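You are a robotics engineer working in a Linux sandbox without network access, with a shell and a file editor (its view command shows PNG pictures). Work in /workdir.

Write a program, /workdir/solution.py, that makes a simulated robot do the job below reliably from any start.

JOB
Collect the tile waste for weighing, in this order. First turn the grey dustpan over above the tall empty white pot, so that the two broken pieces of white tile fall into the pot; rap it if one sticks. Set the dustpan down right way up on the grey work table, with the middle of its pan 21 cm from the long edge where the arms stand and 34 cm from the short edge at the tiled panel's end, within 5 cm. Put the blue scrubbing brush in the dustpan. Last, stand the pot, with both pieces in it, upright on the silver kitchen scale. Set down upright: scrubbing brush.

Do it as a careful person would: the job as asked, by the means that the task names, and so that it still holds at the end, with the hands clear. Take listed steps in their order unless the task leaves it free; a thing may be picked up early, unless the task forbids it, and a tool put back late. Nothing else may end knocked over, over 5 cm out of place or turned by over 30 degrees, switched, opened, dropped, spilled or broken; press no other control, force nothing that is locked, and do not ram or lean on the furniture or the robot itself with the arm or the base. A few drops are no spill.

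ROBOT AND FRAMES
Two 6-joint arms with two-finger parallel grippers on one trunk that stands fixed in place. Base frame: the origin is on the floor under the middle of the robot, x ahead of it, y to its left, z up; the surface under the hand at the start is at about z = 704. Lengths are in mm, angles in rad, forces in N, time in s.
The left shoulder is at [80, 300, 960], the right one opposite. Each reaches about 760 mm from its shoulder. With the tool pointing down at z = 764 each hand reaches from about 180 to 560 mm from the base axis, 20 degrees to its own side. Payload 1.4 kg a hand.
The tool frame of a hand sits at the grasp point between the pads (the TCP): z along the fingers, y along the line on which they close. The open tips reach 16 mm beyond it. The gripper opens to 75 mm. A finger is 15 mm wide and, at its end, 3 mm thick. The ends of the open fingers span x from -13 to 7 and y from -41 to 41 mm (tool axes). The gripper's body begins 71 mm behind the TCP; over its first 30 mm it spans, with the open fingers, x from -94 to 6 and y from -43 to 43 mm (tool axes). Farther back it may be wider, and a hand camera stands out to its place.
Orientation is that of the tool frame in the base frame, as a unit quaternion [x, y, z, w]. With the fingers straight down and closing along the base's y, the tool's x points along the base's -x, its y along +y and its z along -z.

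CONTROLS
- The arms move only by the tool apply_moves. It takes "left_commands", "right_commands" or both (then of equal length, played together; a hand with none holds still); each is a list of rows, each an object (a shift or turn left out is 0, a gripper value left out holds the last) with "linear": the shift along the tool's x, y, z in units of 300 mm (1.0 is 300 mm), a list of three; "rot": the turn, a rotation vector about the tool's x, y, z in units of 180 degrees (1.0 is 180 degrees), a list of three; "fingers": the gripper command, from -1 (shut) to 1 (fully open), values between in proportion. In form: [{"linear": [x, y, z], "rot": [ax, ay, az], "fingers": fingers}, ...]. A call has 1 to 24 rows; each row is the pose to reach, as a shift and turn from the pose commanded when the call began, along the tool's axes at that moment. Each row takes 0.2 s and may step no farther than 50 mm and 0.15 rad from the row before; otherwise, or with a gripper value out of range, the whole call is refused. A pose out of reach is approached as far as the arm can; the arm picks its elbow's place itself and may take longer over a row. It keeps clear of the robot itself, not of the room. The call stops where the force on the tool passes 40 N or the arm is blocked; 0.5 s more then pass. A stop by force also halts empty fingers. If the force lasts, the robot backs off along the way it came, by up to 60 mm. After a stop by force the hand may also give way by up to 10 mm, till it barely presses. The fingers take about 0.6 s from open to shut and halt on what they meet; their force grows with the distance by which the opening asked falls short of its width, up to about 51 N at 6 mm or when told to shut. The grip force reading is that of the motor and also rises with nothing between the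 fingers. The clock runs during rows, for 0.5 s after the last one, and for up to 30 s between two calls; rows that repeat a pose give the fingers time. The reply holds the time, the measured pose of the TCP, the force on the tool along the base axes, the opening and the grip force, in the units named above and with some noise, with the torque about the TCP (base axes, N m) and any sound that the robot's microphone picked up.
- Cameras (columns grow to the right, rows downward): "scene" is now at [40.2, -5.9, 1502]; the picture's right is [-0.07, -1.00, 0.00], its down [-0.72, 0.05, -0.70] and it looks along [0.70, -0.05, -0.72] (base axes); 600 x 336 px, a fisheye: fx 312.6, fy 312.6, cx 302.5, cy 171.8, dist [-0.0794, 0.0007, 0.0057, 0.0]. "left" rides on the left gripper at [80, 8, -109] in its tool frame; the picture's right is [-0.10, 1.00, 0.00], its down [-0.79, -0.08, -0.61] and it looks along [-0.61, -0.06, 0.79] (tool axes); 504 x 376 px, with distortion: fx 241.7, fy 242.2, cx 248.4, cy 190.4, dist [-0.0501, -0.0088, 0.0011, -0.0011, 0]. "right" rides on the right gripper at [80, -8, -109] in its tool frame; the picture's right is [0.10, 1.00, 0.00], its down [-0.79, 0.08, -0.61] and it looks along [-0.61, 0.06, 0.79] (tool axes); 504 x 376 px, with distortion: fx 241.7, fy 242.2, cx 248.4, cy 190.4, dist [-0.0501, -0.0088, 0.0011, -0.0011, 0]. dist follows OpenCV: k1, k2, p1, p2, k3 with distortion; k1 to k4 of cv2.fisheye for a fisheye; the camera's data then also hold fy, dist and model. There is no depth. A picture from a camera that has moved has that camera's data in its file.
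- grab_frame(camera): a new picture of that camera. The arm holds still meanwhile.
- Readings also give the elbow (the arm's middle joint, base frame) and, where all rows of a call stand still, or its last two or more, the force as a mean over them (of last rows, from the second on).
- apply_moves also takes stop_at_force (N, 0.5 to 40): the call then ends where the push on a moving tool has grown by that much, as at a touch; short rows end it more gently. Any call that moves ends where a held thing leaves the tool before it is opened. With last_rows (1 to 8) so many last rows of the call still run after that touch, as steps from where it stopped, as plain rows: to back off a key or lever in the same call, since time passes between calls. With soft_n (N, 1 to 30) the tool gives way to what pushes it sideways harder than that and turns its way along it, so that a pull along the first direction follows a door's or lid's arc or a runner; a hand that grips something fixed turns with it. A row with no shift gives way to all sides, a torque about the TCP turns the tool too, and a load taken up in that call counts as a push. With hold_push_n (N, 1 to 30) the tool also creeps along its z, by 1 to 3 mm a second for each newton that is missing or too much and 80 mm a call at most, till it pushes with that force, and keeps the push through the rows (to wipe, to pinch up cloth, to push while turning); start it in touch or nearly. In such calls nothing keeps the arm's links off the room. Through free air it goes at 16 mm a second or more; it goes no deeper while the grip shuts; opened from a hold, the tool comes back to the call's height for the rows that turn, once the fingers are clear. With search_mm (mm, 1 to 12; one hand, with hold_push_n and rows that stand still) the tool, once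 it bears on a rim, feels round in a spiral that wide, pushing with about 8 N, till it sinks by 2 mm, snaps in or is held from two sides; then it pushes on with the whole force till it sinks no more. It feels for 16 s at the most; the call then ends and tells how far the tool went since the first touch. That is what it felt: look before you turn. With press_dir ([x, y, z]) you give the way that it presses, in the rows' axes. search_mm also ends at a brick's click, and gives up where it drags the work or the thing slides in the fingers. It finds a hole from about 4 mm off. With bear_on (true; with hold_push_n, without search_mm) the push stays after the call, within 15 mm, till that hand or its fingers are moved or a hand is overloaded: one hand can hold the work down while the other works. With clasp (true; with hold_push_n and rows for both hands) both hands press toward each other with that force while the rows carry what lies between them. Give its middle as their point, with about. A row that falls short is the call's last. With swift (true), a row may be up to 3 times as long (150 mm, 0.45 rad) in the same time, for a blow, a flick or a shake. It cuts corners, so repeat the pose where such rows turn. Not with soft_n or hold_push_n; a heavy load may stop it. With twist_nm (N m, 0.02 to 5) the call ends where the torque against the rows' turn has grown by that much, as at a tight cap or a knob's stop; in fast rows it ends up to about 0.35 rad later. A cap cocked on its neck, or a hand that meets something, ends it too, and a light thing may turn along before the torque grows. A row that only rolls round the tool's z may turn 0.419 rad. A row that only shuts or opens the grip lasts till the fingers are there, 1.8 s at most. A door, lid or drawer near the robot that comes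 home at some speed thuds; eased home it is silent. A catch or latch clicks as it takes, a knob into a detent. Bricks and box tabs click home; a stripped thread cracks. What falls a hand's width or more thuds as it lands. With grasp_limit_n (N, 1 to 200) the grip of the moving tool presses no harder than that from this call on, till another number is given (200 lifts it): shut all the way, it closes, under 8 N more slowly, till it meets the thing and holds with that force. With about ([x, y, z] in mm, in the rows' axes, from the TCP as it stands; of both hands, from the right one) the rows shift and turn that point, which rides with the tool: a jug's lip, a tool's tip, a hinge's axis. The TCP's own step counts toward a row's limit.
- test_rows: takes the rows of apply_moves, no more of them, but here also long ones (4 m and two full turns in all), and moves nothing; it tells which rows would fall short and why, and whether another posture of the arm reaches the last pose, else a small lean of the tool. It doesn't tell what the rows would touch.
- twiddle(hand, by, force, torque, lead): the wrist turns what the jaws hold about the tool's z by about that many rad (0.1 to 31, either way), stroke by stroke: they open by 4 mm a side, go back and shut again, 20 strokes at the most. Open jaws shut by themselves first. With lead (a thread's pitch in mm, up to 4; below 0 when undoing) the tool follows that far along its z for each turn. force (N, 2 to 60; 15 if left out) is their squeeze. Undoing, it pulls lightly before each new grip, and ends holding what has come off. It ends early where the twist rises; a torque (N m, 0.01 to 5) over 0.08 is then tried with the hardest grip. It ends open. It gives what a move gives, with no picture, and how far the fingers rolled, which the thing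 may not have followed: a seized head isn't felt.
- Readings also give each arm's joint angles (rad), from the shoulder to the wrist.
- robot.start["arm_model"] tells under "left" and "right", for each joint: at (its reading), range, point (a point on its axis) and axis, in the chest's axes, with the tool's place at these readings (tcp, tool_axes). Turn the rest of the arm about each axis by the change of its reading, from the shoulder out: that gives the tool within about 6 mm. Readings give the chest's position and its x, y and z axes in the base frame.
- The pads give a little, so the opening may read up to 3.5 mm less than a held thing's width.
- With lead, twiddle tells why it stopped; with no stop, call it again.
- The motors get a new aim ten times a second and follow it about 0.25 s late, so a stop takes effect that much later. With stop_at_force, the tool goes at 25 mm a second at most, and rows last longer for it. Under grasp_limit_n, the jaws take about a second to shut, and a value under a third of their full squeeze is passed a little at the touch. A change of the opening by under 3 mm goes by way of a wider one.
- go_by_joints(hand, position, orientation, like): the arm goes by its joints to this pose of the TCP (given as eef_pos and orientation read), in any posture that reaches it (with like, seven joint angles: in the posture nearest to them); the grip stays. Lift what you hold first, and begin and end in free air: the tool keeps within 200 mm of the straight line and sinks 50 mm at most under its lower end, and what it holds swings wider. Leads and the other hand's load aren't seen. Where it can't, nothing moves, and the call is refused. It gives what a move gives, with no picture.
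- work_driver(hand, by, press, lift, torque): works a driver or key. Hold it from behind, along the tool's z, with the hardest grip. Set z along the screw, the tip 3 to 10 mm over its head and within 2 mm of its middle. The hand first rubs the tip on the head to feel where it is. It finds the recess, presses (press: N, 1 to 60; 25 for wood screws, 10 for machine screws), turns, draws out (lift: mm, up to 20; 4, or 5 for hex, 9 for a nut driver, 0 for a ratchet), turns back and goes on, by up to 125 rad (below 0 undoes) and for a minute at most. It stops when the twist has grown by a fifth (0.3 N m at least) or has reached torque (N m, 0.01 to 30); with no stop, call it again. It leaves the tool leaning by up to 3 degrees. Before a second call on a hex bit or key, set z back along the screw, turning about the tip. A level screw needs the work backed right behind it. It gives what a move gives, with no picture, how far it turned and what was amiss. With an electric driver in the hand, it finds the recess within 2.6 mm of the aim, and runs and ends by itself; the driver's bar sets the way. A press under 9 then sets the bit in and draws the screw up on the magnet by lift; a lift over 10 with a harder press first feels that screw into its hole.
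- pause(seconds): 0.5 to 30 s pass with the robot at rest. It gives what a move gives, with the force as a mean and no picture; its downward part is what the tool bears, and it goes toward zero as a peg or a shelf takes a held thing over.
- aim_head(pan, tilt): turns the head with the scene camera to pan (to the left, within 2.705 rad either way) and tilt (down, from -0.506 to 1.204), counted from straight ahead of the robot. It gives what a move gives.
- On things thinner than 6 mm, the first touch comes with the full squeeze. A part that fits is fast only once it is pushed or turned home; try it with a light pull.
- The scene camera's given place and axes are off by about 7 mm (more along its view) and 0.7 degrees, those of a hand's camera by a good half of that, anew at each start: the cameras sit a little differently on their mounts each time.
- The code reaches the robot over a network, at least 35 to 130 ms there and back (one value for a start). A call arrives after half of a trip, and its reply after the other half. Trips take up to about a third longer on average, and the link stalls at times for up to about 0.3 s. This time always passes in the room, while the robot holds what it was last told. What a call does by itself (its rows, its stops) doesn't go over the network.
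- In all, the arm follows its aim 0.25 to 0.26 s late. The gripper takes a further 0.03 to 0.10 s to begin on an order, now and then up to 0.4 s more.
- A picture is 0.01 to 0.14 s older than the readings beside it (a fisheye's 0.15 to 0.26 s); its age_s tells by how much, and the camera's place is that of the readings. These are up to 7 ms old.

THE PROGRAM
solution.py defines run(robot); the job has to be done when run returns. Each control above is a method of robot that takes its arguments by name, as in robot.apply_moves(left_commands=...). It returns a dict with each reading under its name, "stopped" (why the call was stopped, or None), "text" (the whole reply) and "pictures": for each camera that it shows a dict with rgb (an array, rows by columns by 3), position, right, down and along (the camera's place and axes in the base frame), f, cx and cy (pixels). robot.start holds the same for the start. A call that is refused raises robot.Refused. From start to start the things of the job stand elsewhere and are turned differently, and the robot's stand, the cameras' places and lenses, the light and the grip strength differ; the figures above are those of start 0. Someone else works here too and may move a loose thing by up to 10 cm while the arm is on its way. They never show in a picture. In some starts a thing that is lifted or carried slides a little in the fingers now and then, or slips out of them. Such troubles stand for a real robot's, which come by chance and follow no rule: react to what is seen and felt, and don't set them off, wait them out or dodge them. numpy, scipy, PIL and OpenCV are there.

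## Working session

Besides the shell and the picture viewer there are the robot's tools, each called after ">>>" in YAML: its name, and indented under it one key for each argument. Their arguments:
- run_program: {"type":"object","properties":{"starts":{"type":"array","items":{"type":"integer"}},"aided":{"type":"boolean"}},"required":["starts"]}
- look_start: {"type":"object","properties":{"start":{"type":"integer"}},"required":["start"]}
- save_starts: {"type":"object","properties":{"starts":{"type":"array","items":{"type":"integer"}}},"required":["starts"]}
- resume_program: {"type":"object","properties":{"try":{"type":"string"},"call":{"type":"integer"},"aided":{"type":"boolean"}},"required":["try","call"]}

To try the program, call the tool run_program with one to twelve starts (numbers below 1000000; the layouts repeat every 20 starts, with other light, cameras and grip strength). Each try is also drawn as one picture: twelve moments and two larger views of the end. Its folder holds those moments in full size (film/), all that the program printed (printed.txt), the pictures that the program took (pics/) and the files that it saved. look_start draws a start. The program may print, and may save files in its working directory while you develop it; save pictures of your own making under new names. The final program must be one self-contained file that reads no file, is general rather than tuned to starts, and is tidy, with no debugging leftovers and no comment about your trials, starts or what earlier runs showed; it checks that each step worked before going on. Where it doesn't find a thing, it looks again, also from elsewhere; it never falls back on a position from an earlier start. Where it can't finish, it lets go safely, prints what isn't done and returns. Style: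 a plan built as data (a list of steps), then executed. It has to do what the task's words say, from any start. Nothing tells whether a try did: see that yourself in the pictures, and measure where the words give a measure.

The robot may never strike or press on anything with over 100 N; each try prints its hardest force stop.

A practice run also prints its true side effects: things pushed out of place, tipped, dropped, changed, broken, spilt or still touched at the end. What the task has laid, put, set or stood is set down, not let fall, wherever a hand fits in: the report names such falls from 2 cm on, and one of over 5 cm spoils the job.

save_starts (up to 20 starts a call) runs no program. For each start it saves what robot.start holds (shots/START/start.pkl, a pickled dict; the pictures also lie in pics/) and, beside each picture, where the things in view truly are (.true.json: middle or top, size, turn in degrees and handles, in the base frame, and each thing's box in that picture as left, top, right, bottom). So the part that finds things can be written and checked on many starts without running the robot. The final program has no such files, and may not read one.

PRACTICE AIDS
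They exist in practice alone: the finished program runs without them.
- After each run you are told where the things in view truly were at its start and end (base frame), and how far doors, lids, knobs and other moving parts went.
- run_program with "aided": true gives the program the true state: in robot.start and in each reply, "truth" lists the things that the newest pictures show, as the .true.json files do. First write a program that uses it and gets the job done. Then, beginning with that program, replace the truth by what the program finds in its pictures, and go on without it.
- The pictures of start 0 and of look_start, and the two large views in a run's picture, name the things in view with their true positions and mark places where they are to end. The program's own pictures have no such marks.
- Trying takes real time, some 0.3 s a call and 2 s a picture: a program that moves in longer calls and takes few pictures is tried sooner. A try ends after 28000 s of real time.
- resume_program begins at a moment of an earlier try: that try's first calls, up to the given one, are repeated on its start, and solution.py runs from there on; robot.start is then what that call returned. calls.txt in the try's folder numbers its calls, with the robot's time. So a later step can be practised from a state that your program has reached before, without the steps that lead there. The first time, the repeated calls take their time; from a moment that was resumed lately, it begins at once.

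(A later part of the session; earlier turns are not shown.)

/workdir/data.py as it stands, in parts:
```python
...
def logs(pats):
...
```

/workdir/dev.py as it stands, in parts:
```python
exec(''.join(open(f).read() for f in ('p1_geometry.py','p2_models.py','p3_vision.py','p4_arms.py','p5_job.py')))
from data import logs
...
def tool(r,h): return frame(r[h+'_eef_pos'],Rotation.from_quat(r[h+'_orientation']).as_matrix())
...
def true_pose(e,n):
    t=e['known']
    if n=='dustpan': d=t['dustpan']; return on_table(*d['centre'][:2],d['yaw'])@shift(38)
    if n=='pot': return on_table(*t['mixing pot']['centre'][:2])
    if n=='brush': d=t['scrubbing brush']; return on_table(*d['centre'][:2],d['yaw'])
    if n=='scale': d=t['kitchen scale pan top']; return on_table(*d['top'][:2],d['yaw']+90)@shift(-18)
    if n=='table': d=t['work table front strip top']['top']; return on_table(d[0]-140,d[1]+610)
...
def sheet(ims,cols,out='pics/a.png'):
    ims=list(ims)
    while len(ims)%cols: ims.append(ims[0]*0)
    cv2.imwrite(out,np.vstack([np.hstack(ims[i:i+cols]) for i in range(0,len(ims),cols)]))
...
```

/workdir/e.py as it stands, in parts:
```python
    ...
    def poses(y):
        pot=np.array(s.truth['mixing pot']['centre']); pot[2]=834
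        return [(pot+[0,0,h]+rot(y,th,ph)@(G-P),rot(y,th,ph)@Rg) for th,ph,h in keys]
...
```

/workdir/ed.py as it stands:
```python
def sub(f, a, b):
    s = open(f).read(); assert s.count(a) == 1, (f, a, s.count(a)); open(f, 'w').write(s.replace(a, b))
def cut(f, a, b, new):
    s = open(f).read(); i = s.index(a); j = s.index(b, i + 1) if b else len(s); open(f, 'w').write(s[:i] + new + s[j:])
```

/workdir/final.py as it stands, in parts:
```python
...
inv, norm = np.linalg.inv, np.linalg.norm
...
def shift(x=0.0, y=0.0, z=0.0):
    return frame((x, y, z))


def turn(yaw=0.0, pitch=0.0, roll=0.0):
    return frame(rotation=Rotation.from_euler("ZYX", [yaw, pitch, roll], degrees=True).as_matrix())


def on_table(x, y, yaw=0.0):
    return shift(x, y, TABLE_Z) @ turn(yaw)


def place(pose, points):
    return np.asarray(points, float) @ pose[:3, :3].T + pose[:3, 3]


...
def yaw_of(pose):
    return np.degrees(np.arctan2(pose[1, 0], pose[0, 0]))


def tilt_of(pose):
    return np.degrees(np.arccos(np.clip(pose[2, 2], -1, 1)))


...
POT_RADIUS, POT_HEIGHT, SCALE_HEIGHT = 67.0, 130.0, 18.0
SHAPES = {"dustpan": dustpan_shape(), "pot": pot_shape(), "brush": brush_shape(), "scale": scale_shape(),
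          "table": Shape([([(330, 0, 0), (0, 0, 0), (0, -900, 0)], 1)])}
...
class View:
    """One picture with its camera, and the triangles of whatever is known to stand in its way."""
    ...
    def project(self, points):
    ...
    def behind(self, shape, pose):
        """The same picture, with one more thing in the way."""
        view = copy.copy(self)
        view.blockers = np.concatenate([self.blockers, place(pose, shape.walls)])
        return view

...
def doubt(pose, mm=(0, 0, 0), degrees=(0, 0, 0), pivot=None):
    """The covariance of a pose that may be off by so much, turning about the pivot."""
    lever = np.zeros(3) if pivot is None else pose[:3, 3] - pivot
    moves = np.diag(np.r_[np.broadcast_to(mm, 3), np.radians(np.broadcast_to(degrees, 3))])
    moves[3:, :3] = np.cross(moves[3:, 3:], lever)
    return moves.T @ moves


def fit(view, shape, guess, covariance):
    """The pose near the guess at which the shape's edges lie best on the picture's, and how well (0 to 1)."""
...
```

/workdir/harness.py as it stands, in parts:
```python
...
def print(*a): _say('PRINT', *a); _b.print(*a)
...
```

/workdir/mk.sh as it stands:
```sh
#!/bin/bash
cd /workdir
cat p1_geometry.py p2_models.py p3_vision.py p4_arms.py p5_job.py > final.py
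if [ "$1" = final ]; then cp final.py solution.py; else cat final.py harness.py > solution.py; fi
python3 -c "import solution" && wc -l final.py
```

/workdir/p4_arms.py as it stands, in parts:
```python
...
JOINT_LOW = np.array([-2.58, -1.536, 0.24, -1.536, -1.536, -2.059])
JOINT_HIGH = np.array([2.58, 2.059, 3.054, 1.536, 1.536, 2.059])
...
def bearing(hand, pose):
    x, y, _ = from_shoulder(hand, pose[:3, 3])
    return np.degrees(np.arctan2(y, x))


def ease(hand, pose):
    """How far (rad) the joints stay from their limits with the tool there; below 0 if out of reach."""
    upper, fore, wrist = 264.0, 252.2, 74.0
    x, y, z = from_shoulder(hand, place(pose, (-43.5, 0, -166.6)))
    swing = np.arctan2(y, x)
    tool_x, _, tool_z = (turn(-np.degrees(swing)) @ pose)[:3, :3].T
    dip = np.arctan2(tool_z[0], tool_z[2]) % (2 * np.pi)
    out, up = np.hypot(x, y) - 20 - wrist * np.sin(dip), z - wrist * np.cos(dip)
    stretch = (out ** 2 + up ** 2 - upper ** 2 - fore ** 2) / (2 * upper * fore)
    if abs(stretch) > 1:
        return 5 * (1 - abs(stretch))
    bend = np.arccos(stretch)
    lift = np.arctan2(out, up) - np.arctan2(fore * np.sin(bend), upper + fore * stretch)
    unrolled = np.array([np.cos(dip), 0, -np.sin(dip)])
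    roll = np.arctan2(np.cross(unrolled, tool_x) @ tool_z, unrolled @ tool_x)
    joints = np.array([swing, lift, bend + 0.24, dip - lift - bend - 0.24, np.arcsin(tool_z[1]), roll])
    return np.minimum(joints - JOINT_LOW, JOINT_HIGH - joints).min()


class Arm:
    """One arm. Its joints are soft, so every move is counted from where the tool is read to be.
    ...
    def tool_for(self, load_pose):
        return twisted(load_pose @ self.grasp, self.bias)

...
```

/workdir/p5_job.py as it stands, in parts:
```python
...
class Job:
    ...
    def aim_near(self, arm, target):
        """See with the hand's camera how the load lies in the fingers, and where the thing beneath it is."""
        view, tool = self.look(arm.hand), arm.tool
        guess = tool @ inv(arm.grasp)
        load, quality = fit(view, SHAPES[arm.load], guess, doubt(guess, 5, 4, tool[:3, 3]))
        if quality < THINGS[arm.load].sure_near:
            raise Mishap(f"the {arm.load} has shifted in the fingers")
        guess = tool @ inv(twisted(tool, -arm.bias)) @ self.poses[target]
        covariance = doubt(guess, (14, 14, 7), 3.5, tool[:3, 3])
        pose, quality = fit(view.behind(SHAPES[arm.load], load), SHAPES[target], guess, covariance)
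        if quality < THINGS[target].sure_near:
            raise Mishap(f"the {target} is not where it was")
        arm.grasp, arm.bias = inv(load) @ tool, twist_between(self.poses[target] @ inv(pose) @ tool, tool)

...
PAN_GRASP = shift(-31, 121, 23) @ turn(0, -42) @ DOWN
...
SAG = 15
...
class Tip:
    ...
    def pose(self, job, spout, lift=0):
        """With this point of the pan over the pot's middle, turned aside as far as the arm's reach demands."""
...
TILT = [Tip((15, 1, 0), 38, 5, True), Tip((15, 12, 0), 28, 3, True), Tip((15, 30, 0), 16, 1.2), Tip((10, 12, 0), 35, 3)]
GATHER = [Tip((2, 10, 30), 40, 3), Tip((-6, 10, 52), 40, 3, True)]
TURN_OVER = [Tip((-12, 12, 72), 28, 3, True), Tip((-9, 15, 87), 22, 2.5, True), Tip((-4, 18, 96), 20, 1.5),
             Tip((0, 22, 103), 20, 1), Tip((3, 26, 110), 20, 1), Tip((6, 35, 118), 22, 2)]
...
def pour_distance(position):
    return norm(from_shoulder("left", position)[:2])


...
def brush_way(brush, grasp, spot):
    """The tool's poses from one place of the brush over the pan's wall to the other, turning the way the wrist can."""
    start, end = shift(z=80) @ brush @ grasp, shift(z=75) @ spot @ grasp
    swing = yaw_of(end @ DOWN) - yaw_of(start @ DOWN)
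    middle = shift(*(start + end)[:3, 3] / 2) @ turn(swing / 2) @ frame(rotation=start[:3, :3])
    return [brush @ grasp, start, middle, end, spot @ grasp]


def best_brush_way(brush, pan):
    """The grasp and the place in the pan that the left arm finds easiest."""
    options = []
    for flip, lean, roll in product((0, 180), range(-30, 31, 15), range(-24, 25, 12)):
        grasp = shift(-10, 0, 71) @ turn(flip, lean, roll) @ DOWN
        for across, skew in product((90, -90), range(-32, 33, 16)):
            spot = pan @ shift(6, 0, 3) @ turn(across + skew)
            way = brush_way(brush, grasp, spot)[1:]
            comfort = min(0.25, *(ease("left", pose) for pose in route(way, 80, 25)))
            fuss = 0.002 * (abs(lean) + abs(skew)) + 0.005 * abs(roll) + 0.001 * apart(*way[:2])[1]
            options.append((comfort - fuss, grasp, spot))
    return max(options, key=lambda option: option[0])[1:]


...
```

```bash
cd /workdir; cat > x5.py <<'E'
from dev import *
old=ease
src=open('p4_arms.py').read()
src=src.replace('''    if abs(stretch) > 1:
        return 5 * (1 - abs(stretch))
''','''    slack = (upper + fore - np.hypot(out, up)) / 100
    if abs(stretch) > 1:
        return min(slack, 0)
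''').replace("return np.minimum(joints - JOINT_LOW, JOINT_HIGH - joints).min()","return min(slack, *(joints - JOINT_LOW), *(JOINT_HIGH - joints))")
open('p4_new.py','w').write(src)
g={**globals()}; exec(src,g); new=g['ease']
class J: pass
for pos in [(430,-130),(400,-180),(442,-35),(480,-100),(450,-160),(470,-180)]:
    j=J(); j.poses={'pot':on_table(*pos)@shift(z=7)}; j.left=Arm(None,'left',{}); j.left.grasp=PAN_GRASP
    print(pos,round(pour_distance(np.r_[pos,0])))
    for f in(old,new):
        ease=f; o=[]
        for tips,sp in((TILT,(150,-40,0)),(GATHER,(88,-122,10)),(TURN_OVER,(88,-122,42))):
            for t in tips:
                P=t.pose(j,sp); H=shift(z=SAG)@j.left.tool_for(P)
                o.append('%d:%.2f'%(round((yaw_of(P)-bearing('left',j.poses['pot'])-t.angles[0])),new('left',H)))
        print('   ',*o)
E
python3 x5.py
```

```text
(430, -130) 567
    0:0.82 0:0.94 0:0.32 0:0.90 0:0.42 0:0.41 0:0.73 0:0.60 0:0.44 0:0.29 4:0.07 0:0.02
    0:0.82 0:0.94 0:0.32 0:0.90 0:0.42 0:0.41 0:0.73 0:0.60 0:0.44 0:0.29 4:0.07 0:0.02
(400, -180) 588
    0:0.89 0:0.93 4:0.29 0:0.88 0:0.26 0:0.26 0:0.57 0:0.60 0:0.43 0:0.28 0:0.08 -4:-0.04
    0:0.89 0:0.93 4:0.29 0:0.88 0:0.26 0:0.26 0:0.57 0:0.60 0:0.43 0:0.28 0:0.08 -4:-0.04
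(442, -35) 508
    0:0.63 0:0.92 0:0.41 0:0.90 0:0.72 0:0.83 0:0.84 0:0.60 0:0.41 0:0.30 0:0.28 4:0.09
    0:0.63 0:0.92 0:0.41 0:0.90 0:0.72 0:0.83 0:0.84 0:0.60 0:0.41 0:0.30 0:0.28 4:0.09
(480, -100) 580
    0:0.86 0:0.93 0:0.29 0:0.89 0:0.32 0:0.32 0:0.64 0:0.60 0:0.44 0:0.29 0:0.15 -4:-0.03
    0:0.86 0:0.93 0:0.29 0:0.89 0:0.32 0:0.32 0:0.64 0:0.60 0:0.44 0:0.29 0:0.15 -4:-0.03
(450, -160) 603
    0:0.95 0:0.92 12:0.30 0:0.87 0:0.15 0:0.14 0:0.46 0:0.59 0:0.43 4:0.15 0:0.10 -8:-0.08
    0:0.95 0:0.92 12:0.30 0:0.87 0:0.15 0:0.14 0:0.46 0:0.59 0:0.43 4:0.15 0:0.10 -8:-0.08
(470, -180) 631
    0:1.06 0:0.89 16:0.23 0:0.84 8:0.06 0:-0.08 0:0.23 0:0.39 0:0.29 0:0.07 -4:0.06 -12:-0.00
    0:1.06 0:0.89 16:0.23 0:0.84 8:0.06 0:-0.08 0:0.23 0:0.39 0:0.29 0:0.07 -4:0.06 -12:-0.00
```

```bash
cd /workdir; sed -i 's/ease=f; o=\[\]/import dev; dev.ease=f; o=[]/' x5.py; python3 x5.py
```

```text
(430, -130) 567
    0:0.82 0:0.94 0:0.32 0:0.90 0:0.42 0:0.41 0:0.73 0:0.60 0:0.44 0:0.29 4:0.07 0:0.02
    0:0.82 0:0.94 0:0.32 0:0.90 0:0.42 0:0.41 0:0.73 0:0.60 0:0.44 0:0.29 0:0.18 0:0.02
(400, -180) 588
    0:0.89 0:0.93 4:0.29 0:0.88 0:0.26 0:0.26 0:0.57 0:0.60 0:0.43 0:0.28 0:0.08 -4:-0.04
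    0:0.89 0:0.93 4:0.29 0:0.88 4:0.33 0:0.26 0:0.57 0:0.60 0:0.43 0:0.28 0:0.11 -4:-0.04
(442, -35) 508
    0:0.63 0:0.92 0:0.41 0:0.90 0:0.72 0:0.83 0:0.84 0:0.60 0:0.41 0:0.30 0:0.28 4:0.09
    0:0.63 0:0.92 0:0.41 0:0.90 0:0.72 0:0.83 0:0.84 0:0.60 0:0.41 0:0.30 0:0.28 4:0.17
(480, -100) 580
    0:0.86 0:0.93 0:0.29 0:0.89 0:0.32 0:0.32 0:0.64 0:0.60 0:0.44 0:0.29 0:0.15 -4:-0.03
    0:0.86 0:0.93 0:0.29 0:0.89 0:0.32 0:0.32 0:0.64 0:0.60 0:0.44 0:0.29 4:0.16 -4:-0.03
(450, -160) 603
    0:0.95 0:0.92 12:0.30 0:0.87 0:0.15 0:0.14 0:0.46 0:0.59 0:0.43 4:0.15 0:0.10 -8:-0.08
    0:0.95 0:0.92 12:0.30 0:0.87 12:0.32 0:0.14 0:0.46 0:0.59 0:0.43 0:0.28 0:0.10 -8:-0.08
(470, -180) 631
    0:1.06 0:0.89 16:0.23 0:0.84 8:0.06 0:-0.08 0:0.23 0:0.39 0:0.29 0:0.07 -4:0.06 -12:-0.00
    0:1.06 0:0.89 16:0.23 0:0.84 16:0.14 0:-0.08 -8:0.28 0:0.39 0:0.29 -4:0.22 -4:0.06 -12:-0.00
```

```bash
cd /workdir; cp p4_new.py p4_arms.py; rm p4_new.py; cat > x6.py <<'E'
from dev import *
W=SHAPES['dustpan'].walls
for pos in [(430,-130),(442,-35),(450,-160)]:
  pot=on_table(*pos); b=bearing('left',pot)
  for spout in [(88,-122,42),(88,-60,42)]:
    res=[]
    for yaw in range(-40,71,10):
      for pitch in range(-10,71,10):
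        for roll in range(110,181,10):
            pan=turn(b+yaw,pitch,roll)@inv(shift(*spout)); low=place(pan,W)[...,2].min()
            pan=shift(*pot[:3,3])@shift(z=POT_HEIGHT+25-low)@pan
            e=ease('left',shift(z=SAG)@pan@PAN_GRASP)
            if e>0.04: res.append((tilt_of(pan),yaw,pitch,roll,e))
    res.sort(reverse=True); print(pos,spout,[tuple(np.round(r,2).tolist()) for r in res[:4]])
E
python3 x6.py
```

```text
(430, -130) (88, -122, 42) [(110.0, -40.0, 0.0, 110.0, 0.19), (110.0, -30.0, 0.0, 110.0, 0.09), (109.68, -40.0, 10.0, 110.0, 0.09), (107.23, 0.0, 30.0, 110.0, 0.15)]
(430, -130) (88, -60, 42) [(112.52, 10.0, 40.0, 120.0, 0.05), (110.0, -40.0, 0.0, 110.0, 0.21), (110.0, -30.0, 0.0, 110.0, 0.11), (109.68, -30.0, 10.0, 110.0, 0.05)]
(442, -35) (88, -122, 42) [(112.52, 10.0, 40.0, 120.0, 0.07), (110.0, -30.0, 0.0, 110.0, 0.07), (110.0, -40.0, 0.0, 110.0, 0.18), (109.68, -40.0, 10.0, 110.0, 0.08)]
(442, -35) (88, -60, 42) [(112.52, 10.0, 40.0, 120.0, 0.2), (110.0, -30.0, 0.0, 110.0, 0.1), (110.0, -40.0, 0.0, 110.0, 0.2), (109.68, -40.0, 10.0, 110.0, 0.09)]
(450, -160) (88, -122, 42) [(110.0, -30.0, 0.0, 110.0, 0.1), (110.0, -40.0, 0.0, 110.0, 0.19), (109.68, -30.0, 10.0, 110.0, 0.04), (109.68, -40.0, 10.0, 110.0, 0.09)]
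(450, -160) (88, -60, 42) [(110.0, -30.0, 0.0, 110.0, 0.12), (110.0, -40.0, 0.0, 110.0, 0.21), (109.68, -30.0, 10.0, 110.0, 0.06), (109.68, -40.0, 10.0, 110.0, 0.1)]
```

```bash
cd /workdir; cat > x4.py <<'E'
from dev import *
for e in logs(['027*']):
    if 'aim_near' in e['tag']:
        v=View(e['pic'],e['blockers']); f=e['fits']; v2=v.behind(SHAPES['brush'],f[0][3]); g=f[1][1]; H=tool(e['r'],'left')
        o=[]
        for mm,d in [((14,14,7),3.5),((20,20,12),4),((25,25,15),5),((30,30,18),6)]:
            T,q=fit(v2,SHAPES['dustpan'],g,doubt(g,mm,d,H[:3,3])); o.append('%.2f %s'%(q,place(inv(T),H[:3,3]).round()))
        print(e['id'],*o,'true',place(inv(true_pose(e,'dustpan')),e['known']['scrubbing brush']['centre']))
E
python3 x4.py
```

```text
027_start119:23 0.73 [ -4.   4. 156.] 0.73 [ -4.   4. 156.] 0.72 [ -3.   3. 157.] 0.72 [ -3.   4. 157.] true [-10.    2.5 126. ]
027_start121:23 0.69 [ 12. -15. 155.] 0.69 [ 13. -15. 154.] 0.69 [ 13. -16. 155.] 0.68 [ 12. -16. 155.] true [  5.  -4. 129.]
027_start123:25 0.44 [  2.  54. 170.] 0.70 [ 10.  39. 136.] 0.70 [ 10.  39. 136.] 0.70 [ 10.  40. 136.] true [  1.3  37.7 108. ]
027_start123:31 0.52 [ -3.  30. 153.] 0.70 [ 11.  31. 136.] 0.71 [ 11.  32. 136.] 0.71 [ 12.  31. 136.] true [ -0.5  26.7 112. ]
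027_start123:37 0.68 [ 12.  24. 146.] 0.68 [ 13.  26. 146.] 0.68 [ 14.  24. 144.] 0.67 [ 14.  27. 147.] true [  3.7  16.7 113. ]
027_start124:18 0.73 [  9.  -3. 159.] 0.72 [  9.  -3. 159.] 0.73 [ 14.  -6. 164.] 0.74 [ 13.  -6. 164.] true [ -1.  -2. 131.]
```

```bash
cd /workdir; python3 - <<'E'
from ed import *
sub('p5_job.py', "doubt(guess, (14, 14, 7), 3.5, tool[:3, 3])", "doubt(guess, (22, 22, 14), 4.5, tool[:3, 3])")
sub('p5_job.py', "shift(z=80) @ brush @ grasp, shift(z=75) @ spot @ grasp", "shift(z=85) @ brush @ grasp, shift(z=82) @ spot @ grasp")
sub('p5_job.py', "comfort = min(0.25, *(ease", "comfort = min(0.3, *(ease")
sub('p4_arms.py', '"""How far (rad) the joints stay from their limits with the tool there; below 0 if out of reach."""', '"""How far the joints stay from their limits (rad), or the arm from its full length (dm); below 0 if out of reach."""')
E
./mk.sh
```

```text
943 final.py
```

>>> run_program:
  starts: [123,125,126,127,128,129,130,131,133,134,135,140]
  aided: true

```text
start 123: the program ran to its end; ended at 212 s after 129 calls; force stops 0; side effects: none; picture: runs/028_start123/film.png
truly, at the start (base frame, mm): dustpan middle [542.0, 15.0, 736.0], turned 0.0 degrees; mixing pot middle [500.0, -222.0, 769.0], turned 32.0 degrees; broken tile piece middle [650.0, -28.0, 714.0], turned -90.0 degrees; broken tile piece middle [562.0, -20.0, 711.0], turned -90.0 degrees; work table front strip top [480.0, -120.0, 704.0], turned -90.0 degrees; scrubbing brush middle [478.0, 392.0, 746.0], turned -26.0 degrees; dustpan top [580.0, 15.0, 709.0], turned 0.0 degrees; kitchen scale pan top [498.0, -455.0, 722.0], turned -90.0 degrees; kitchen scale middle [480.0, -455.0, 713.0], turned -90.0 degrees; kitchen scale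 tare button middle [394.0, -510.0, 723.0], slid to -0.0 (shut 0.0, open 2.0); tiling sponge middle [730.0, 375.0, 727.0]; rubber mallet middle [700.0, -365.0, 733.0], turned -87.0 degrees
truly, at the end (base frame, mm): dustpan middle [522.0, 144.0, 736.0], turned -1.0 degrees; mixing pot middle [508.0, -461.0, 787.0], turned -7.0 degrees; broken tile piece middle [510.0, -497.0, 749.0], turned 177.0 degrees; work table front strip top [480.0, -120.0, 704.0], turned -90.0 degrees; scrubbing brush middle [567.0, 134.0, 750.0], turned -92.0 degrees; dustpan top [559.0, 143.0, 709.0], turned -1.0 degrees; kitchen scale pan top [498.0, -455.0, 722.0], turned -90.0 degrees; kitchen scale tare button middle [394.0, -510.0, 723.0], slid to -0.0 (shut 0.0, open 2.0); kitchen scale middle [480.0, -455.0, 713.0], turned -90.0 degrees; lifter lever middle [459.0, -790.0, 766.0], turned to 48.0 degrees (shut 48.0, open 0.0); suction lifter middle [480.0, -790.0, 760.0], turned -90.0 degrees
truly, parts that move: kitchen scale tare button slides from 0 (shut) to 2 (open) mm: -0 at the start, -0 to -0 on the way, -0 at the end; lifter lever turns from 48 (shut) to 0 (open) degrees: 48 at the start, 48 to 48 on the way, 48 at the end
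Done.

start 125: the program ran to its end; ended at 166 s after 102 calls; force stops 0; side effects: none; picture: runs/028_start125/film.png
truly, at the start (base frame, mm): dustpan middle [442.0, 256.0, 736.0], turned 0.0 degrees; mixing pot middle [429.0, -19.0, 769.0], turned -42.0 degrees; broken tile piece middle [550.0, 213.0, 714.0], turned -90.0 degrees; broken tile piece middle [462.0, 221.0, 711.0], turned -90.0 degrees; work table front strip top [380.0, -20.0, 704.0], turned -90.0 degrees; scrubbing brush middle [503.0, 505.0, 746.0], turned 85.0 degrees; dustpan top [480.0, 256.0, 709.0], turned 0.0 degrees; kitchen scale pan top [398.0, -214.0, 722.0], turned -90.0 degrees; kitchen scale middle [380.0, -214.0, 713.0], turned -90.0 degrees; kitchen scale tare button middle [294.0, -269.0, 723.0], slid to -0.0 (shut 0.0, open 2.0); rubber mallet middle [600.0, -124.0, 733.0], turned -87.0 degrees; tiling sponge middle [630.0, 475.0, 727.0]; notched spreader middle [600.0, -574.0, 739.0], turned -86.0 degrees; suction lifter middle [380.0, -690.0, 760.0], turned -90.0 degrees
truly, at the end (base frame, mm): dustpan middle [413.0, 235.0, 736.0], turned -1.0 degrees; mixing pot middle [410.0, -218.0, 787.0], turned -73.0 degrees; broken tile piece middle [409.0, -220.0, 730.0], turned -170.0 degrees; work table front strip top [380.0, -20.0, 704.0], turned -90.0 degrees; scrubbing brush middle [455.0, 238.0, 750.0], turned 88.0 degrees; dustpan top [451.0, 235.0, 709.0], turned -1.0 degrees; lifter lever middle [359.0, -690.0, 766.0], turned to 48.0 degrees (shut 48.0, open 0.0); suction lifter middle [380.0, -690.0, 760.0], turned -90.0 degrees; grout float middle [380.0, -870.0, 739.0], turned -98.0 degrees; notched spreader middle [600.0, -574.0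, 739.0], turned -86.0 degrees
truly, parts that move: kitchen scale tare button slides from 0 (shut) to 2 (open) mm: -0 at the start, -0 to -0 on the way, -0 at the end; lifter lever turns from 48 (shut) to 0 (open) degrees: 48 at the start, 48 to 48 on the way, 48 at the end
Done.

start 126: the program ran to its end; ended at 172 s after 103 calls; force stops 0; side effects: none; picture: runs/028_start126/film.png
truly, at the start (base frame, mm): dustpan middle [542.0, 197.0, 736.0], turned 0.0 degrees; mixing pot middle [498.0, -72.0, 769.0], turned 143.0 degrees; broken tile piece middle [650.0, 154.0, 714.0], turned -90.0 degrees; broken tile piece middle [562.0, 162.0, 711.0], turned -90.0 degrees; work table front strip top [480.0, -70.0, 704.0], turned -90.0 degrees; scrubbing brush middle [509.0, 456.0, 746.0], turned 118.0 degrees; dustpan top [580.0, 197.0, 709.0], turned 0.0 degrees; kitchen scale pan top [498.0, -273.0, 722.0], turned -90.0 degrees; kitchen scale tare button middle [394.0, -328.0, 723.0], slid to -0.0 (shut 0.0, open 2.0); kitchen scale middle [480.0, -273.0, 713.0], turned -90.0 degrees; rubber mallet middle [700.0, -183.0, 733.0], turned -87.0 degrees; tiling sponge middle [730.0, 425.0, 727.0]
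truly, at the end (base frame, mm): dustpan middle [516.0, 189.0, 736.0], turned -1.0 degrees; mixing pot middle [511.0, -279.0, 787.0], turned 123.0 degrees; work table front strip top [480.0, -70.0, 704.0], turned -90.0 degrees; scrubbing brush middle [569.0, 187.0, 750.0], turned 90.0 degrees; dustpan top [553.0, 189.0, 709.0], turned -1.0 degrees; lifter lever middle [459.0, -740.0, 766.0], turned to 48.0 degrees (shut 48.0, open 0.0); suction lifter middle [480.0, -740.0, 760.0], turned -90.0 degrees
truly, parts that move: kitchen scale tare button slides from 0 (shut) to 2 (open) mm: -0 at the start, -0 to -0 on the way, -0 at the end; lifter lever turns from 48 (shut) to 0 (open) degrees: 48 at the start, 48 to 48 on the way, 48 at the end
Done.

start 127: the program ran to its end; ended at 164 s after 104 calls; force stops 0; side effects: none; picture: runs/028_start127/film.png
truly, at the start (base frame, mm): dustpan middle [475.0, 100.0, 736.0], turned 0.0 degrees; mixing pot middle [436.0, -132.0, 769.0], turned 167.0 degrees; broken tile piece middle [583.0, 57.0, 714.0], turned -90.0 degrees; broken tile piece middle [495.0, 65.0, 711.0], turned -90.0 degrees; work table front strip top [380.0, -70.0, 704.0], turned -90.0 degrees; scrubbing brush middle [329.0, 386.0, 746.0], turned -167.0 degrees; dustpan top [513.0, 100.0, 709.0], turned 0.0 degrees; kitchen scale pan top [431.0, -370.0, 722.0], turned -90.0 degrees; kitchen scale middle [413.0, -370.0, 713.0], turned -90.0 degrees; kitchen scale tare button middle [327.0, -425.0, 723.0], slid to -0.0 (shut 0.0, open 2.0); rubber mallet middle [633.0, -280.0, 733.0], turned -87.0 degrees; tiling sponge middle [630.0, 425.0, 727.0]; notched spreader middle [600.0, -624.0, 739.0], turned -86.0 degrees
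truly, at the end (base frame, mm): dustpan middle [429.0, 189.0, 736.0], turned -1.0 degrees; mixing pot middle [437.0, -379.0, 787.0], turned 123.0 degrees; broken tile piece middle [453.0, -389.0, 737.0], turned 62.0 degrees; work table front strip top [380.0, -70.0, 704.0], turned -90.0 degrees; scrubbing brush middle [468.0, 196.0, 750.0], turned -90.0 degrees; dustpan top [467.0, 189.0, 709.0], turned -1.0 degrees; lifter lever middle [359.0, -740.0, 766.0], turned to 48.0 degrees (shut 48.0, open 0.0); suction lifter middle [380.0, -740.0, 760.0], turned -90.0 degrees; kitchen scale middle [413.0, -370.0, 713.0], turned -90.0 degrees; notched spreader middle [600.0, -624.0, 739.0], turned -86.0 degrees
truly, parts that move: kitchen scale tare button slides from 0 (shut) to 2 (open) mm: -0 at the start, -0 to -0 on the way, -0 at the end; lifter lever turns from 48 (shut) to 0 (open) degrees: 48 at the start, 48 to 48 on the way, 48 at the end
Done.

start 128: the program ran to its end; ended at 232 s after 140 calls; force stops 0; side effects: none; picture: runs/028_start128/film.png
truly, at the start (base frame, mm): dustpan middle [507.0, 50.0, 736.0], turned 0.0 degrees; mixing pot middle [448.0, -222.0, 769.0], turned 39.0 degrees; broken tile piece middle [615.0, 7.0, 714.0], turned -90.0 degrees; broken tile piece middle [527.0, 15.0, 711.0], turned -90.0 degrees; work table front strip top [480.0, -120.0, 704.0], turned -90.0 degrees; scrubbing brush middle [554.0, 377.0, 746.0], turned 155.0 degrees; dustpan top [545.0, 50.0, 709.0], turned 0.0 degrees; kitchen scale pan top [463.0, -420.0, 722.0], turned -90.0 degrees; kitchen scale middle [445.0, -420.0, 713.0], turned -90.0 degrees; kitchen scale tare button middle [359.0, -475.0, 723.0], slid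 to -0.0 (shut 0.0, open 2.0); rubber mallet middle [665.0, -330.0, 733.0], turned -87.0 degrees; tiling sponge middle [730.0, 375.0, 727.0]
truly, at the end (base frame, mm): dustpan middle [517.0, 142.0, 736.0], turned -1.0 degrees; mixing pot middle [474.0, -431.0, 787.0], turned -5.0 degrees; work table front strip top [480.0, -120.0, 704.0], turned -90.0 degrees; scrubbing brush middle [568.0, 135.0, 750.0], turned 106.0 degrees; dustpan top [555.0, 142.0, 709.0], turned -1.0 degrees; kitchen scale pan top [463.0, -420.0, 722.0], turned -90.0 degrees; kitchen scale tare button middle [359.0, -475.0, 723.0], slid to -0.0 (shut 0.0, open 2.0); kitchen scale middle [445.0, -420.0, 713.0], turned -90.0 degrees; lifter lever middle [459.0, -790.0, 766.0], turned to 48.0 degrees (shut 48.0, open 0.0); suction lifter middle [480.0, -790.0, 760.0], turned -90.0 degrees
truly, parts that move: kitchen scale tare button slides from 0 (shut) to 2 (open) mm: -0 at the start, -0 to -0 on the way, -0 at the end; lifter lever turns from 48 (shut) to 0 (open) degrees: 48 at the start, 48 to 48 on the way, 48 at the end
Trouble: the dustpan left the fingers.
Done.

start 129: the program ran to its end; ended at 210 s after 134 calls; force stops 0; side effects: none; picture: runs/028_start129/film.png
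truly, at the start (base frame, mm): dustpan middle [527.0, 100.0, 736.0], turned 0.0 degrees; mixing pot middle [522.0, -185.0, 769.0], turned 5.0 degrees; broken tile piece middle [635.0, 57.0, 714.0], turned -90.0 degrees; broken tile piece middle [547.0, 65.0, 711.0], turned -90.0 degrees; work table front strip top [430.0, -70.0, 704.0], turned -90.0 degrees; scrubbing brush middle [413.0, 446.0, 746.0], turned 59.0 degrees; dustpan top [565.0, 100.0, 709.0], turned 0.0 degrees; kitchen scale pan top [483.0, -370.0, 722.0], turned -90.0 degrees; kitchen scale middle [465.0, -370.0, 713.0], turned -90.0 degrees; kitchen scale tare button middle [379.0, -425.0, 723.0], slid to -0.0 (shut 0.0, open 2.0); rubber mallet middle [685.0, -280.0, 733.0], turned -87.0 degrees; tiling sponge middle [680.0, 425.0, 727.0]; notched spreader middle [650.0, -624.0, 739.0], turned -86.0 degrees
truly, at the end (base frame, mm): dustpan middle [472.0, 188.0, 736.0], turned 0.0 degrees; mixing pot middle [493.0, -375.0, 787.0], turned -9.0 degrees; work table front strip top [430.0, -70.0, 704.0], turned -90.0 degrees; scrubbing brush middle [511.0, 195.0, 750.0], turned 89.0 degrees; dustpan top [510.0, 188.0, 709.0], turned 0.0 degrees; kitchen scale pan top [483.0, -370.0, 722.0], turned -90.0 degrees; lifter lever middle [409.0, -740.0, 766.0], turned to 48.0 degrees (shut 48.0, open 0.0); kitchen scale tare button middle [379.0, -425.0, 723.0], slid to -0.0 (shut 0.0, open 2.0); suction lifter middle [430.0, -740.0, 760.0], turned -90.0 degrees; kitchen scale middle [465.0, -370.0, 713.0], turned -90.0 degrees
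truly, parts that move: kitchen scale tare button slides from 0 (shut) to 2 (open) mm: -0 at the start, -0 to -0 on the way, -0 at the end; lifter lever turns from 48 (shut) to 0 (open) degrees: 48 at the start, 48 to 48 on the way, 48 at the end
Done.

start 130: the program ran to its end; ended at 218 s after 139 calls; force stops 0; side effects: none; picture: runs/028_start130/film.png
truly, at the start (base frame, mm): dustpan middle [492.0, 84.0, 736.0], turned 0.0 degrees; mixing pot middle [493.0, -184.0, 769.0], turned -103.0 degrees; broken tile piece middle [600.0, 41.0, 714.0], turned -90.0 degrees; broken tile piece middle [512.0, 49.0, 711.0], turned -90.0 degrees; work table front strip top [430.0, -120.0, 704.0], turned -90.0 degrees; scrubbing brush middle [445.0, 402.0, 746.0], turned -156.0 degrees; dustpan top [530.0, 84.0, 709.0], turned 0.0 degrees; kitchen scale pan top [448.0, -386.0, 722.0], turned -90.0 degrees; kitchen scale middle [430.0, -386.0, 713.0], turned -90.0 degrees; kitchen scale tare button middle [344.0, -441.0, 723.0], slid to -0.0 (shut 0.0, open 2.0); rubber mallet middle [650.0, -296.0, 733.0], turned -87.0 degrees; tiling sponge middle [680.0, 375.0, 727.0]
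truly, at the end (base frame, mm): dustpan middle [470.0, 142.0, 736.0], turned 0.0 degrees; mixing pot middle [459.0, -393.0, 787.0], turned -147.0 degrees; work table front strip top [430.0, -120.0, 704.0], turned -90.0 degrees; scrubbing brush middle [511.0, 142.0, 750.0], turned -91.0 degrees; dustpan top [508.0, 141.0, 709.0], turned 0.0 degrees; kitchen scale pan top [448.0, -386.0, 722.0], turned -90.0 degrees; kitchen scale tare button middle [344.0, -441.0, 723.0], slid to -0.0 (shut 0.0, open 2.0); lifter lever middle [409.0, -790.0, 766.0], turned to 48.0 degrees (shut 48.0, open 0.0); kitchen scale middle [430.0, -386.0, 713.0], turned -90.0 degrees; suction lifter middle [430.0, -790.0, 760.0], turned -90.0 degrees
truly, parts that move: kitchen scale tare button slides from 0 (shut) to 2 (open) mm: -0 at the start, -0 to -0 on the way, -0 at the end; lifter lever turns from 48 (shut) to 0 (open) degrees: 48 at the start, 48 to 48 on the way, 48 at the end
Trouble: the pot is not where it was.
Done.

start 131: the program ran to its end; ended at 166 s after 101 calls; force stops 0; side effects: none; picture: runs/028_start131/film.png
truly, at the start (base frame, mm): dustpan middle [492.0, 197.0, 736.0], turned 0.0 degrees; mixing pot middle [478.0, -55.0, 769.0], turned -155.0 degrees; broken tile piece middle [600.0, 154.0, 714.0], turned -90.0 degrees; broken tile piece middle [512.0, 162.0, 711.0], turned -90.0 degrees; work table front strip top [430.0, -20.0, 704.0], turned -90.0 degrees; scrubbing brush middle [388.0, 485.0, 746.0], turned 135.0 degrees; dustpan top [530.0, 197.0, 709.0], turned 0.0 degrees; kitchen scale pan top [448.0, -273.0, 722.0], turned -90.0 degrees; kitchen scale tare button middle [344.0, -328.0, 723.0], slid to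 -0.0 (shut 0.0, open 2.0); kitchen scale middle [430.0, -273.0, 713.0], turned -90.0 degrees; rubber mallet middle [650.0, -183.0, 733.0], turned -87.0 degrees; tiling sponge middle [680.0, 475.0, 727.0]; notched spreader middle [650.0, -574.0, 739.0], turned -86.0 degrees; lifter lever middle [409.0, -690.0, 766.0], turned to 48.0 degrees (shut 48.0, open 0.0); suction lifter middle [430.0, -690.0, 760.0], turned -90.0 degrees
truly, at the end (base frame, mm): dustpan middle [465.0, 243.0, 736.0], turned 0.0 degrees; mixing pot middle [457.0, -279.0, 787.0], turned 175.0 degrees; broken tile piece middle [494.0, -295.0, 756.0], turned -44.0 degrees; work table front strip top [430.0, -20.0, 704.0], turned -90.0 degrees; scrubbing brush middle [508.0, 238.0, 750.0], turned 90.0 degrees; dustpan top [503.0, 243.0, 709.0], turned 0.0 degrees; lifter lever middle [409.0, -690.0, 766.0], turned to 48.0 degrees (shut 48.0, open 0.0); suction lifter middle [430.0, -690.0, 760.0], turned -90.0 degrees; grout float middle [430.0, -870.0, 739.0], turned -98.0 degrees
truly, parts that move: kitchen scale tare button slides from 0 (shut) to 2 (open) mm: -0 at the start, -0 to -0 on the way, -0 at the end; lifter lever turns from 48 (shut) to 0 (open) degrees: 48 at the start, 48 to 48 on the way, 48 at the end
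Done.

start 133: the program ran to its end; ended at 228 s after 146 calls; force stops 0; side effects: none; picture: runs/028_start133/film.png
truly, at the start (base frame, mm): dustpan middle [534.0, 100.0, 736.0], turned 0.0 degrees; mixing pot middle [526.0, -195.0, 769.0], turned -178.0 degrees; broken tile piece middle [642.0, 57.0, 714.0], turned -90.0 degrees; broken tile piece middle [554.0, 65.0, 711.0], turned -90.0 degrees; work table front strip top [430.0, -70.0, 704.0], turned -90.0 degrees; scrubbing brush middle [534.0, 446.0, 746.0], turned 87.0 degrees; dustpan top [572.0, 100.0, 709.0], turned 0.0 degrees; kitchen scale pan top [490.0, -370.0, 722.0], turned -90.0 degrees; kitchen scale middle [472.0, -370.0, 713.0], turned -90.0 degrees; kitchen scale tare button middle [386.0, -425.0, 723.0], slid to -0.0 (shut 0.0, open 2.0); rubber mallet middle [692.0, -280.0, 733.0], turned -87.0 degrees; tiling sponge middle [680.0, 425.0, 727.0]; notched spreader middle [650.0, -624.0, 739.0], turned -86.0 degrees
truly, at the end (base frame, mm): dustpan middle [481.0, 194.0, 736.0], turned 0.0 degrees; mixing pot middle [501.0, -374.0, 787.0], turned 150.0 degrees; work table front strip top [430.0, -70.0, 704.0], turned -90.0 degrees; scrubbing brush middle [521.0, 193.0, 750.0], turned 88.0 degrees; dustpan top [518.0, 194.0, 709.0], turned 0.0 degrees; kitchen scale pan top [490.0, -370.0, 722.0], turned -90.0 degrees; kitchen scale tare button middle [386.0, -425.0, 723.0], slid to -0.0 (shut 0.0, open 2.0); lifter lever middle [409.0, -740.0, 766.0], turned to 48.0 degrees (shut 48.0, open 0.0); suction lifter middle [430.0, -740.0, 760.0], turned -90.0 degrees; kitchen scale middle [472.0, -370.0, 713.0], turned -90.0 degrees
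truly, parts that move: kitchen scale tare button slides from 0 (shut) to 2 (open) mm: -0 at the start, -0 to -0 on the way, -0 at the end; lifter lever turns from 48 (shut) to 0 (open) degrees: 48 at the start, 48 to 48 on the way, 48 at the end
Trouble: the brush is not where it was.
Done.

start 134: the program ran to its end; ended at 179 s after 112 calls; force stops 0; side effects: none; picture: runs/028_start134/film.png
truly, at the start (base frame, mm): dustpan middle [542.0, 235.0, 736.0], turned 0.0 degrees; mixing pot middle [497.0, -44.0, 769.0], turned 37.0 degrees; broken tile piece middle [650.0, 192.0, 714.0], turned -90.0 degrees; broken tile piece middle [563.0, 200.0, 711.0], turned -90.0 degrees; work table front strip top [480.0, -20.0, 704.0], turned -90.0 degrees; scrubbing brush middle [456.0, 507.0, 746.0], turned 4.0 degrees; dustpan top [580.0, 235.0, 709.0], turned 0.0 degrees; kitchen scale pan top [498.0, -235.0, 722.0], turned -90.0 degrees; kitchen scale tare button middle [394.0, -290.0, 723.0], slid to -0.0 (shut 0.0, open 2.0); kitchen scale middle [480.0, -235.0, 713.0], turned -90.0 degrees; rubber mallet middle [700.0, -145.0, 733.0], turned -87.0 degrees; tiling sponge middle [730.0, 475.0, 727.0]; lifter lever middle [459.0, -690.0, 766.0], turned to 48.0 degrees (shut 48.0, open 0.0); suction lifter middle [480.0, -690.0, 760.0], turned -90.0 degrees; notched spreader middle [700.0, -574.0, 739.0], turned -86.0 degrees
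truly, at the end (base frame, mm): dustpan middle [506.0, 240.0, 736.0], turned -1.0 degrees; mixing pot middle [509.0, -240.0, 787.0], turned 4.0 degrees; broken tile piece middle [518.0, -237.0, 737.0], turned -50.0 degrees; work table front strip top [480.0, -20.0, 704.0], turned -90.0 degrees; scrubbing brush middle [555.0, 237.0, 750.0], turned -90.0 degrees; dustpan top [544.0, 240.0, 709.0], turned -1.0 degrees; lifter lever middle [459.0, -690.0, 766.0], turned to 48.0 degrees (shut 48.0, open 0.0); suction lifter middle [480.0, -690.0, 760.0], turned -90.0 degrees
truly, parts that move: kitchen scale tare button slides from 0 (shut) to 2 (open) mm: -0 at the start, -0 to -0 on the way, -0 at the end; lifter lever turns from 48 (shut) to 0 (open) degrees: 48 at the start, 48 to 48 on the way, 48 at the end
Done.

start 135: the program ran to its end; ended at 165 s after 104 calls; force stops 0; side effects: none; picture: runs/028_start135/film.png
truly, at the start (base frame, mm): dustpan middle [492.0, 197.0, 736.0], turned 0.0 degrees; mixing pot middle [482.0, -44.0, 769.0], turned 179.0 degrees; broken tile piece middle [600.0, 154.0, 714.0], turned -90.0 degrees; broken tile piece middle [512.0, 162.0, 711.0], turned -90.0 degrees; work table front strip top [430.0, -70.0, 704.0], turned -90.0 degrees; scrubbing brush middle [367.0, 441.0, 746.0], turned -143.0 degrees; dustpan top [530.0, 197.0, 709.0], turned 0.0 degrees; kitchen scale pan top [448.0, -273.0, 722.0], turned -90.0 degrees; kitchen scale tare button middle [344.0, -328.0, 723.0], slid to -0.0 (shut 0.0, open 2.0); kitchen scale middle [430.0, -273.0, 713.0], turned -90.0 degrees; rubber mallet middle [650.0, -183.0, 733.0], turned -87.0 degrees; tiling sponge middle [680.0, 425.0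, 727.0]; notched spreader middle [650.0, -624.0, 739.0], turned -86.0 degrees
truly, at the end (base frame, mm): dustpan middle [474.0, 195.0, 736.0], turned 0.0 degrees; mixing pot middle [456.0, -278.0, 787.0], turned 150.0 degrees; broken tile piece middle [468.0, -289.0, 737.0], turned 67.0 degrees; work table front strip top [430.0, -70.0, 704.0], turned -90.0 degrees; scrubbing brush middle [515.0, 197.0, 750.0], turned -91.0 degrees; dustpan top [512.0, 195.0, 709.0], turned 0.0 degrees; lifter lever middle [409.0, -740.0, 766.0], turned to 48.0 degrees (shut 48.0, open 0.0); suction lifter middle [430.0, -740.0, 760.0], turned -90.0 degrees; kitchen scale middle [430.0, -273.0, 713.0], turned -90.0 degrees
truly, parts that move: kitchen scale tare button slides from 0 (shut) to 2 (open) mm: -0 at the start, -0 to -0 on the way, -0 at the end; lifter lever turns from 48 (shut) to 0 (open) degrees: 48 at the start, 48 to 48 on the way, 48 at the end
Done.

start 140: the program ran to its end; ended at 161 s after 98 calls; force stops 0; side effects: none; picture: runs/028_start140/film.png
truly, at the start (base frame, mm): dustpan middle [442.0, 205.0, 736.0], turned 0.0 degrees; mixing pot middle [442.0, -35.0, 769.0], turned -3.0 degrees; broken tile piece middle [550.0, 162.0, 714.0], turned -90.0 degrees; broken tile piece middle [462.0, 170.0, 711.0], turned -90.0 degrees; work table front strip top [380.0, -20.0, 704.0], turned -90.0 degrees; scrubbing brush middle [342.0, 474.0, 746.0], turned -160.0 degrees; dustpan top [480.0, 205.0, 709.0], turned 0.0 degrees; kitchen scale pan top [398.0, -265.0, 722.0], turned -90.0 degrees; kitchen scale middle [380.0, -265.0, 713.0], turned -90.0 degrees; kitchen scale tare button middle [294.0, -320.0, 723.0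], slid to -0.0 (shut 0.0, open 2.0); rubber mallet middle [600.0, -175.0, 733.0], turned -87.0 degrees; tiling sponge middle [630.0, 475.0, 727.0]; notched spreader middle [600.0, -574.0, 739.0], turned -86.0 degrees; suction lifter middle [380.0, -690.0, 760.0], turned -90.0 degrees
truly, at the end (base frame, mm): dustpan middle [422.0, 244.0, 736.0], turned -1.0 degrees; mixing pot middle [406.0, -270.0, 787.0], turned -34.0 degrees; work table front strip top [380.0, -20.0, 704.0], turned -90.0 degrees; scrubbing brush middle [459.0, 243.0, 750.0], turned -92.0 degrees; dustpan top [460.0, 243.0, 709.0], turned -1.0 degrees; lifter lever middle [359.0, -690.0, 766.0], turned to 48.0 degrees (shut 48.0, open 0.0); suction lifter middle [380.0, -690.0, 760.0], turned -90.0 degrees; grout float middle [380.0, -870.0, 739.0], turned -98.0 degrees
truly, parts that move: kitchen scale tare button slides from 0 (shut) to 2 (open) mm: -0 at the start, -0 to -0 on the way, -0 at the end; lifter lever turns from 48 (shut) to 0 (open) degrees: 48 at the start, 48 to 48 on the way, 48 at the end
Done.
```

```bash
cd /workdir; python3 chk.py 028; cp final.py old/final_028.py; grep -B4 -A8 "PRINT Trouble" runs/028_start128/full.txt | cut -c1-220
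```

```text
028_start123 in in pan[ 9. -7.] br[ 8. -9. 41.]t0 pot[10. -6. 65.] q 0.62 0.5 0.75 0.68 reach 1 | Done.
028_start125 in in pan[  1. -15.] br[ 4.  3. 41.]t0 pot[12. -4. 65.] q 0.69 0.51 0.62 0.74 reach 0 | Done.
028_start126 in in pan[  3. -11.] br[16. -2. 41.]t0 pot[13. -6. 65.] q 0.69 0.52 0.68 0.87 reach 0 | Done.
028_start127 in in pan[ 17. -11.] br[ 1.  7. 41.]t0 pot[ 6. -9. 65.] q 0.64 0.51 0.63 0.86 reach 1 | Done.
028_start128 in in pan[ 5. -8.] br[13. -7. 41.]t0 pot[ 11. -11.  65.] q 0.68 0.59 0.58 0.85 reach 0 | dustpan left the fingers. Done.
028_start129 in in pan[ 10. -12.] br[ 1.  7. 41.]t0 pot[10. -5. 65.] q 0.68 0.53 0.63 0.8 reach 0 | Done.
028_start130 in in pan[ 8. -9.] br[ 3.  1. 41.]t0 pot[11. -7. 65.] q 0.66 0.06 0.6 0.83 reach 1 | pot is not where it was. Done.
028_start131 in in pan[ 3. -7.] br[ 5. -5. 41.]t0 pot[ 9. -6. 65.] q 0.68 0.53 0.63 0.9 reach 0 | Done.
028_start133 in in pan[18. -6.] br[ 3. -1. 41.]t0 pot[11. -4. 65.] q 0.67 0.47 0.0 0.82 reach 0 | brush is not where it was. Done.
028_start134 in in pan[ -6. -10.] br[11. -3. 41.]t0 pot[11. -5. 65.] q 0.69 0.52 0.74 0.76 reach 0 | Done.
028_start135 in in pan[12. -5.] br[ 3.  2. 41.]t0 pot[ 8. -5. 65.] q 0.69 0.54 0.62 0.9 reach 0 | Done.
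028_start140 in in pan[10. -7.] br[-1.  0. 41.]t0 pot[ 8. -5. 65.] q 0.68 0.54 0.62 0.91 reach 0 | Done.
  66.7 l empty_pan/lift_pan/move 5 [509.4 177.9 755.9] [1.1 -41 -2.8] w 2.7 F [4 -3 -8] lag [16 -14 23 -4 -5 -0] ease 1.02 1.02 
      TRUE pan [-0.4 1.8 -0.9] corner [245 92 -103] tri in pan [70 -43 11] pot [183 171 -93] quad in pan [-18 -35 8] pot [95 179 -93]
  68.5 l empty_pan/lift_pan/carry/move 6 [513.5 174.9 909.7] [1.9 -43.8 -2.9] w 0.2 F [-1 0 -3] lag [8 -11 16 -2 -3 -1] ease 1.18 1.19 
      TRUE pan [-6.9 0.2 -0 ] corner [191 169 -129] tri in pan [89 -84 11] pot [147 207 -119] quad in pan [-5 -87 8] pot [54 204 -122]
PRINT Trouble: the dustpan left the fingers.
  70.0 l let_go/fingers 2 [521.3 170.6 919.1] [2.9 -46 -4.9] w 44.4 F [1 0 -2] lag [-0 -7 7 -1 -1 -1] ease 1.19 1.19 
  73.4 l let_go/park/move 14 [232.5 575.9 976.3] [60.1 -30.1 -1.4] w 44.4 F [-3 -7 -3] lag [1 1 1 -0 -0 -0] ease 0.79 0.79 
  PIC 9 scene review/survey ustpan [477 134 736] t0 | ng pot [421 -153 769] t0 | brush [554 377 746] t0 | tri [592 36 715] t4 | quad [499 44 711] t0
    find dustpan (array([511.4, 143.9, 703.8]), -6) [0.78, 0.42, 0.37, 0.34, 0.14]
    find brush (array([547.7, 392.9, 705.1]), 157) [0.82, 0.81, 0.2, 0.19, 0.18]
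    find pot (array([417.9, -139.8, 712.8]), 10) [0.65, 0.63, 0.3, 0.26, 0.24]
    find scale (array([450.8, -412.1, 701.3]), 1) [0.86, 0.86, 0.64, 0.57, 0.39]
    pieces [[89.0, -72.0, 9.0], [-0.0, -79.0, 9.0]]
```

```bash
cd /workdir; cat > x7.py <<'E'
from dev import *
ims=[];seen=set()
for e in logs(['028*']):
    r=e['id'].split(':')[0]
    if 'weigh_pot' in e['tag'] and e['cam']=='right' and r not in seen:
        seen.add(r); v=View(e['pic']); c=v.project(place(e['fits'][0][3],(0,0,60))).astype(int)
        im=cv2.copyMakeBorder(v.rgb[:,:,::-1].astype('u1'),100,100,100,100,0)[c[1]:c[1]+200,c[0]:c[0]+200]
        ims.append(im)
sheet(ims,6)
E
python3 x7.py
```

```text
(no output)
```

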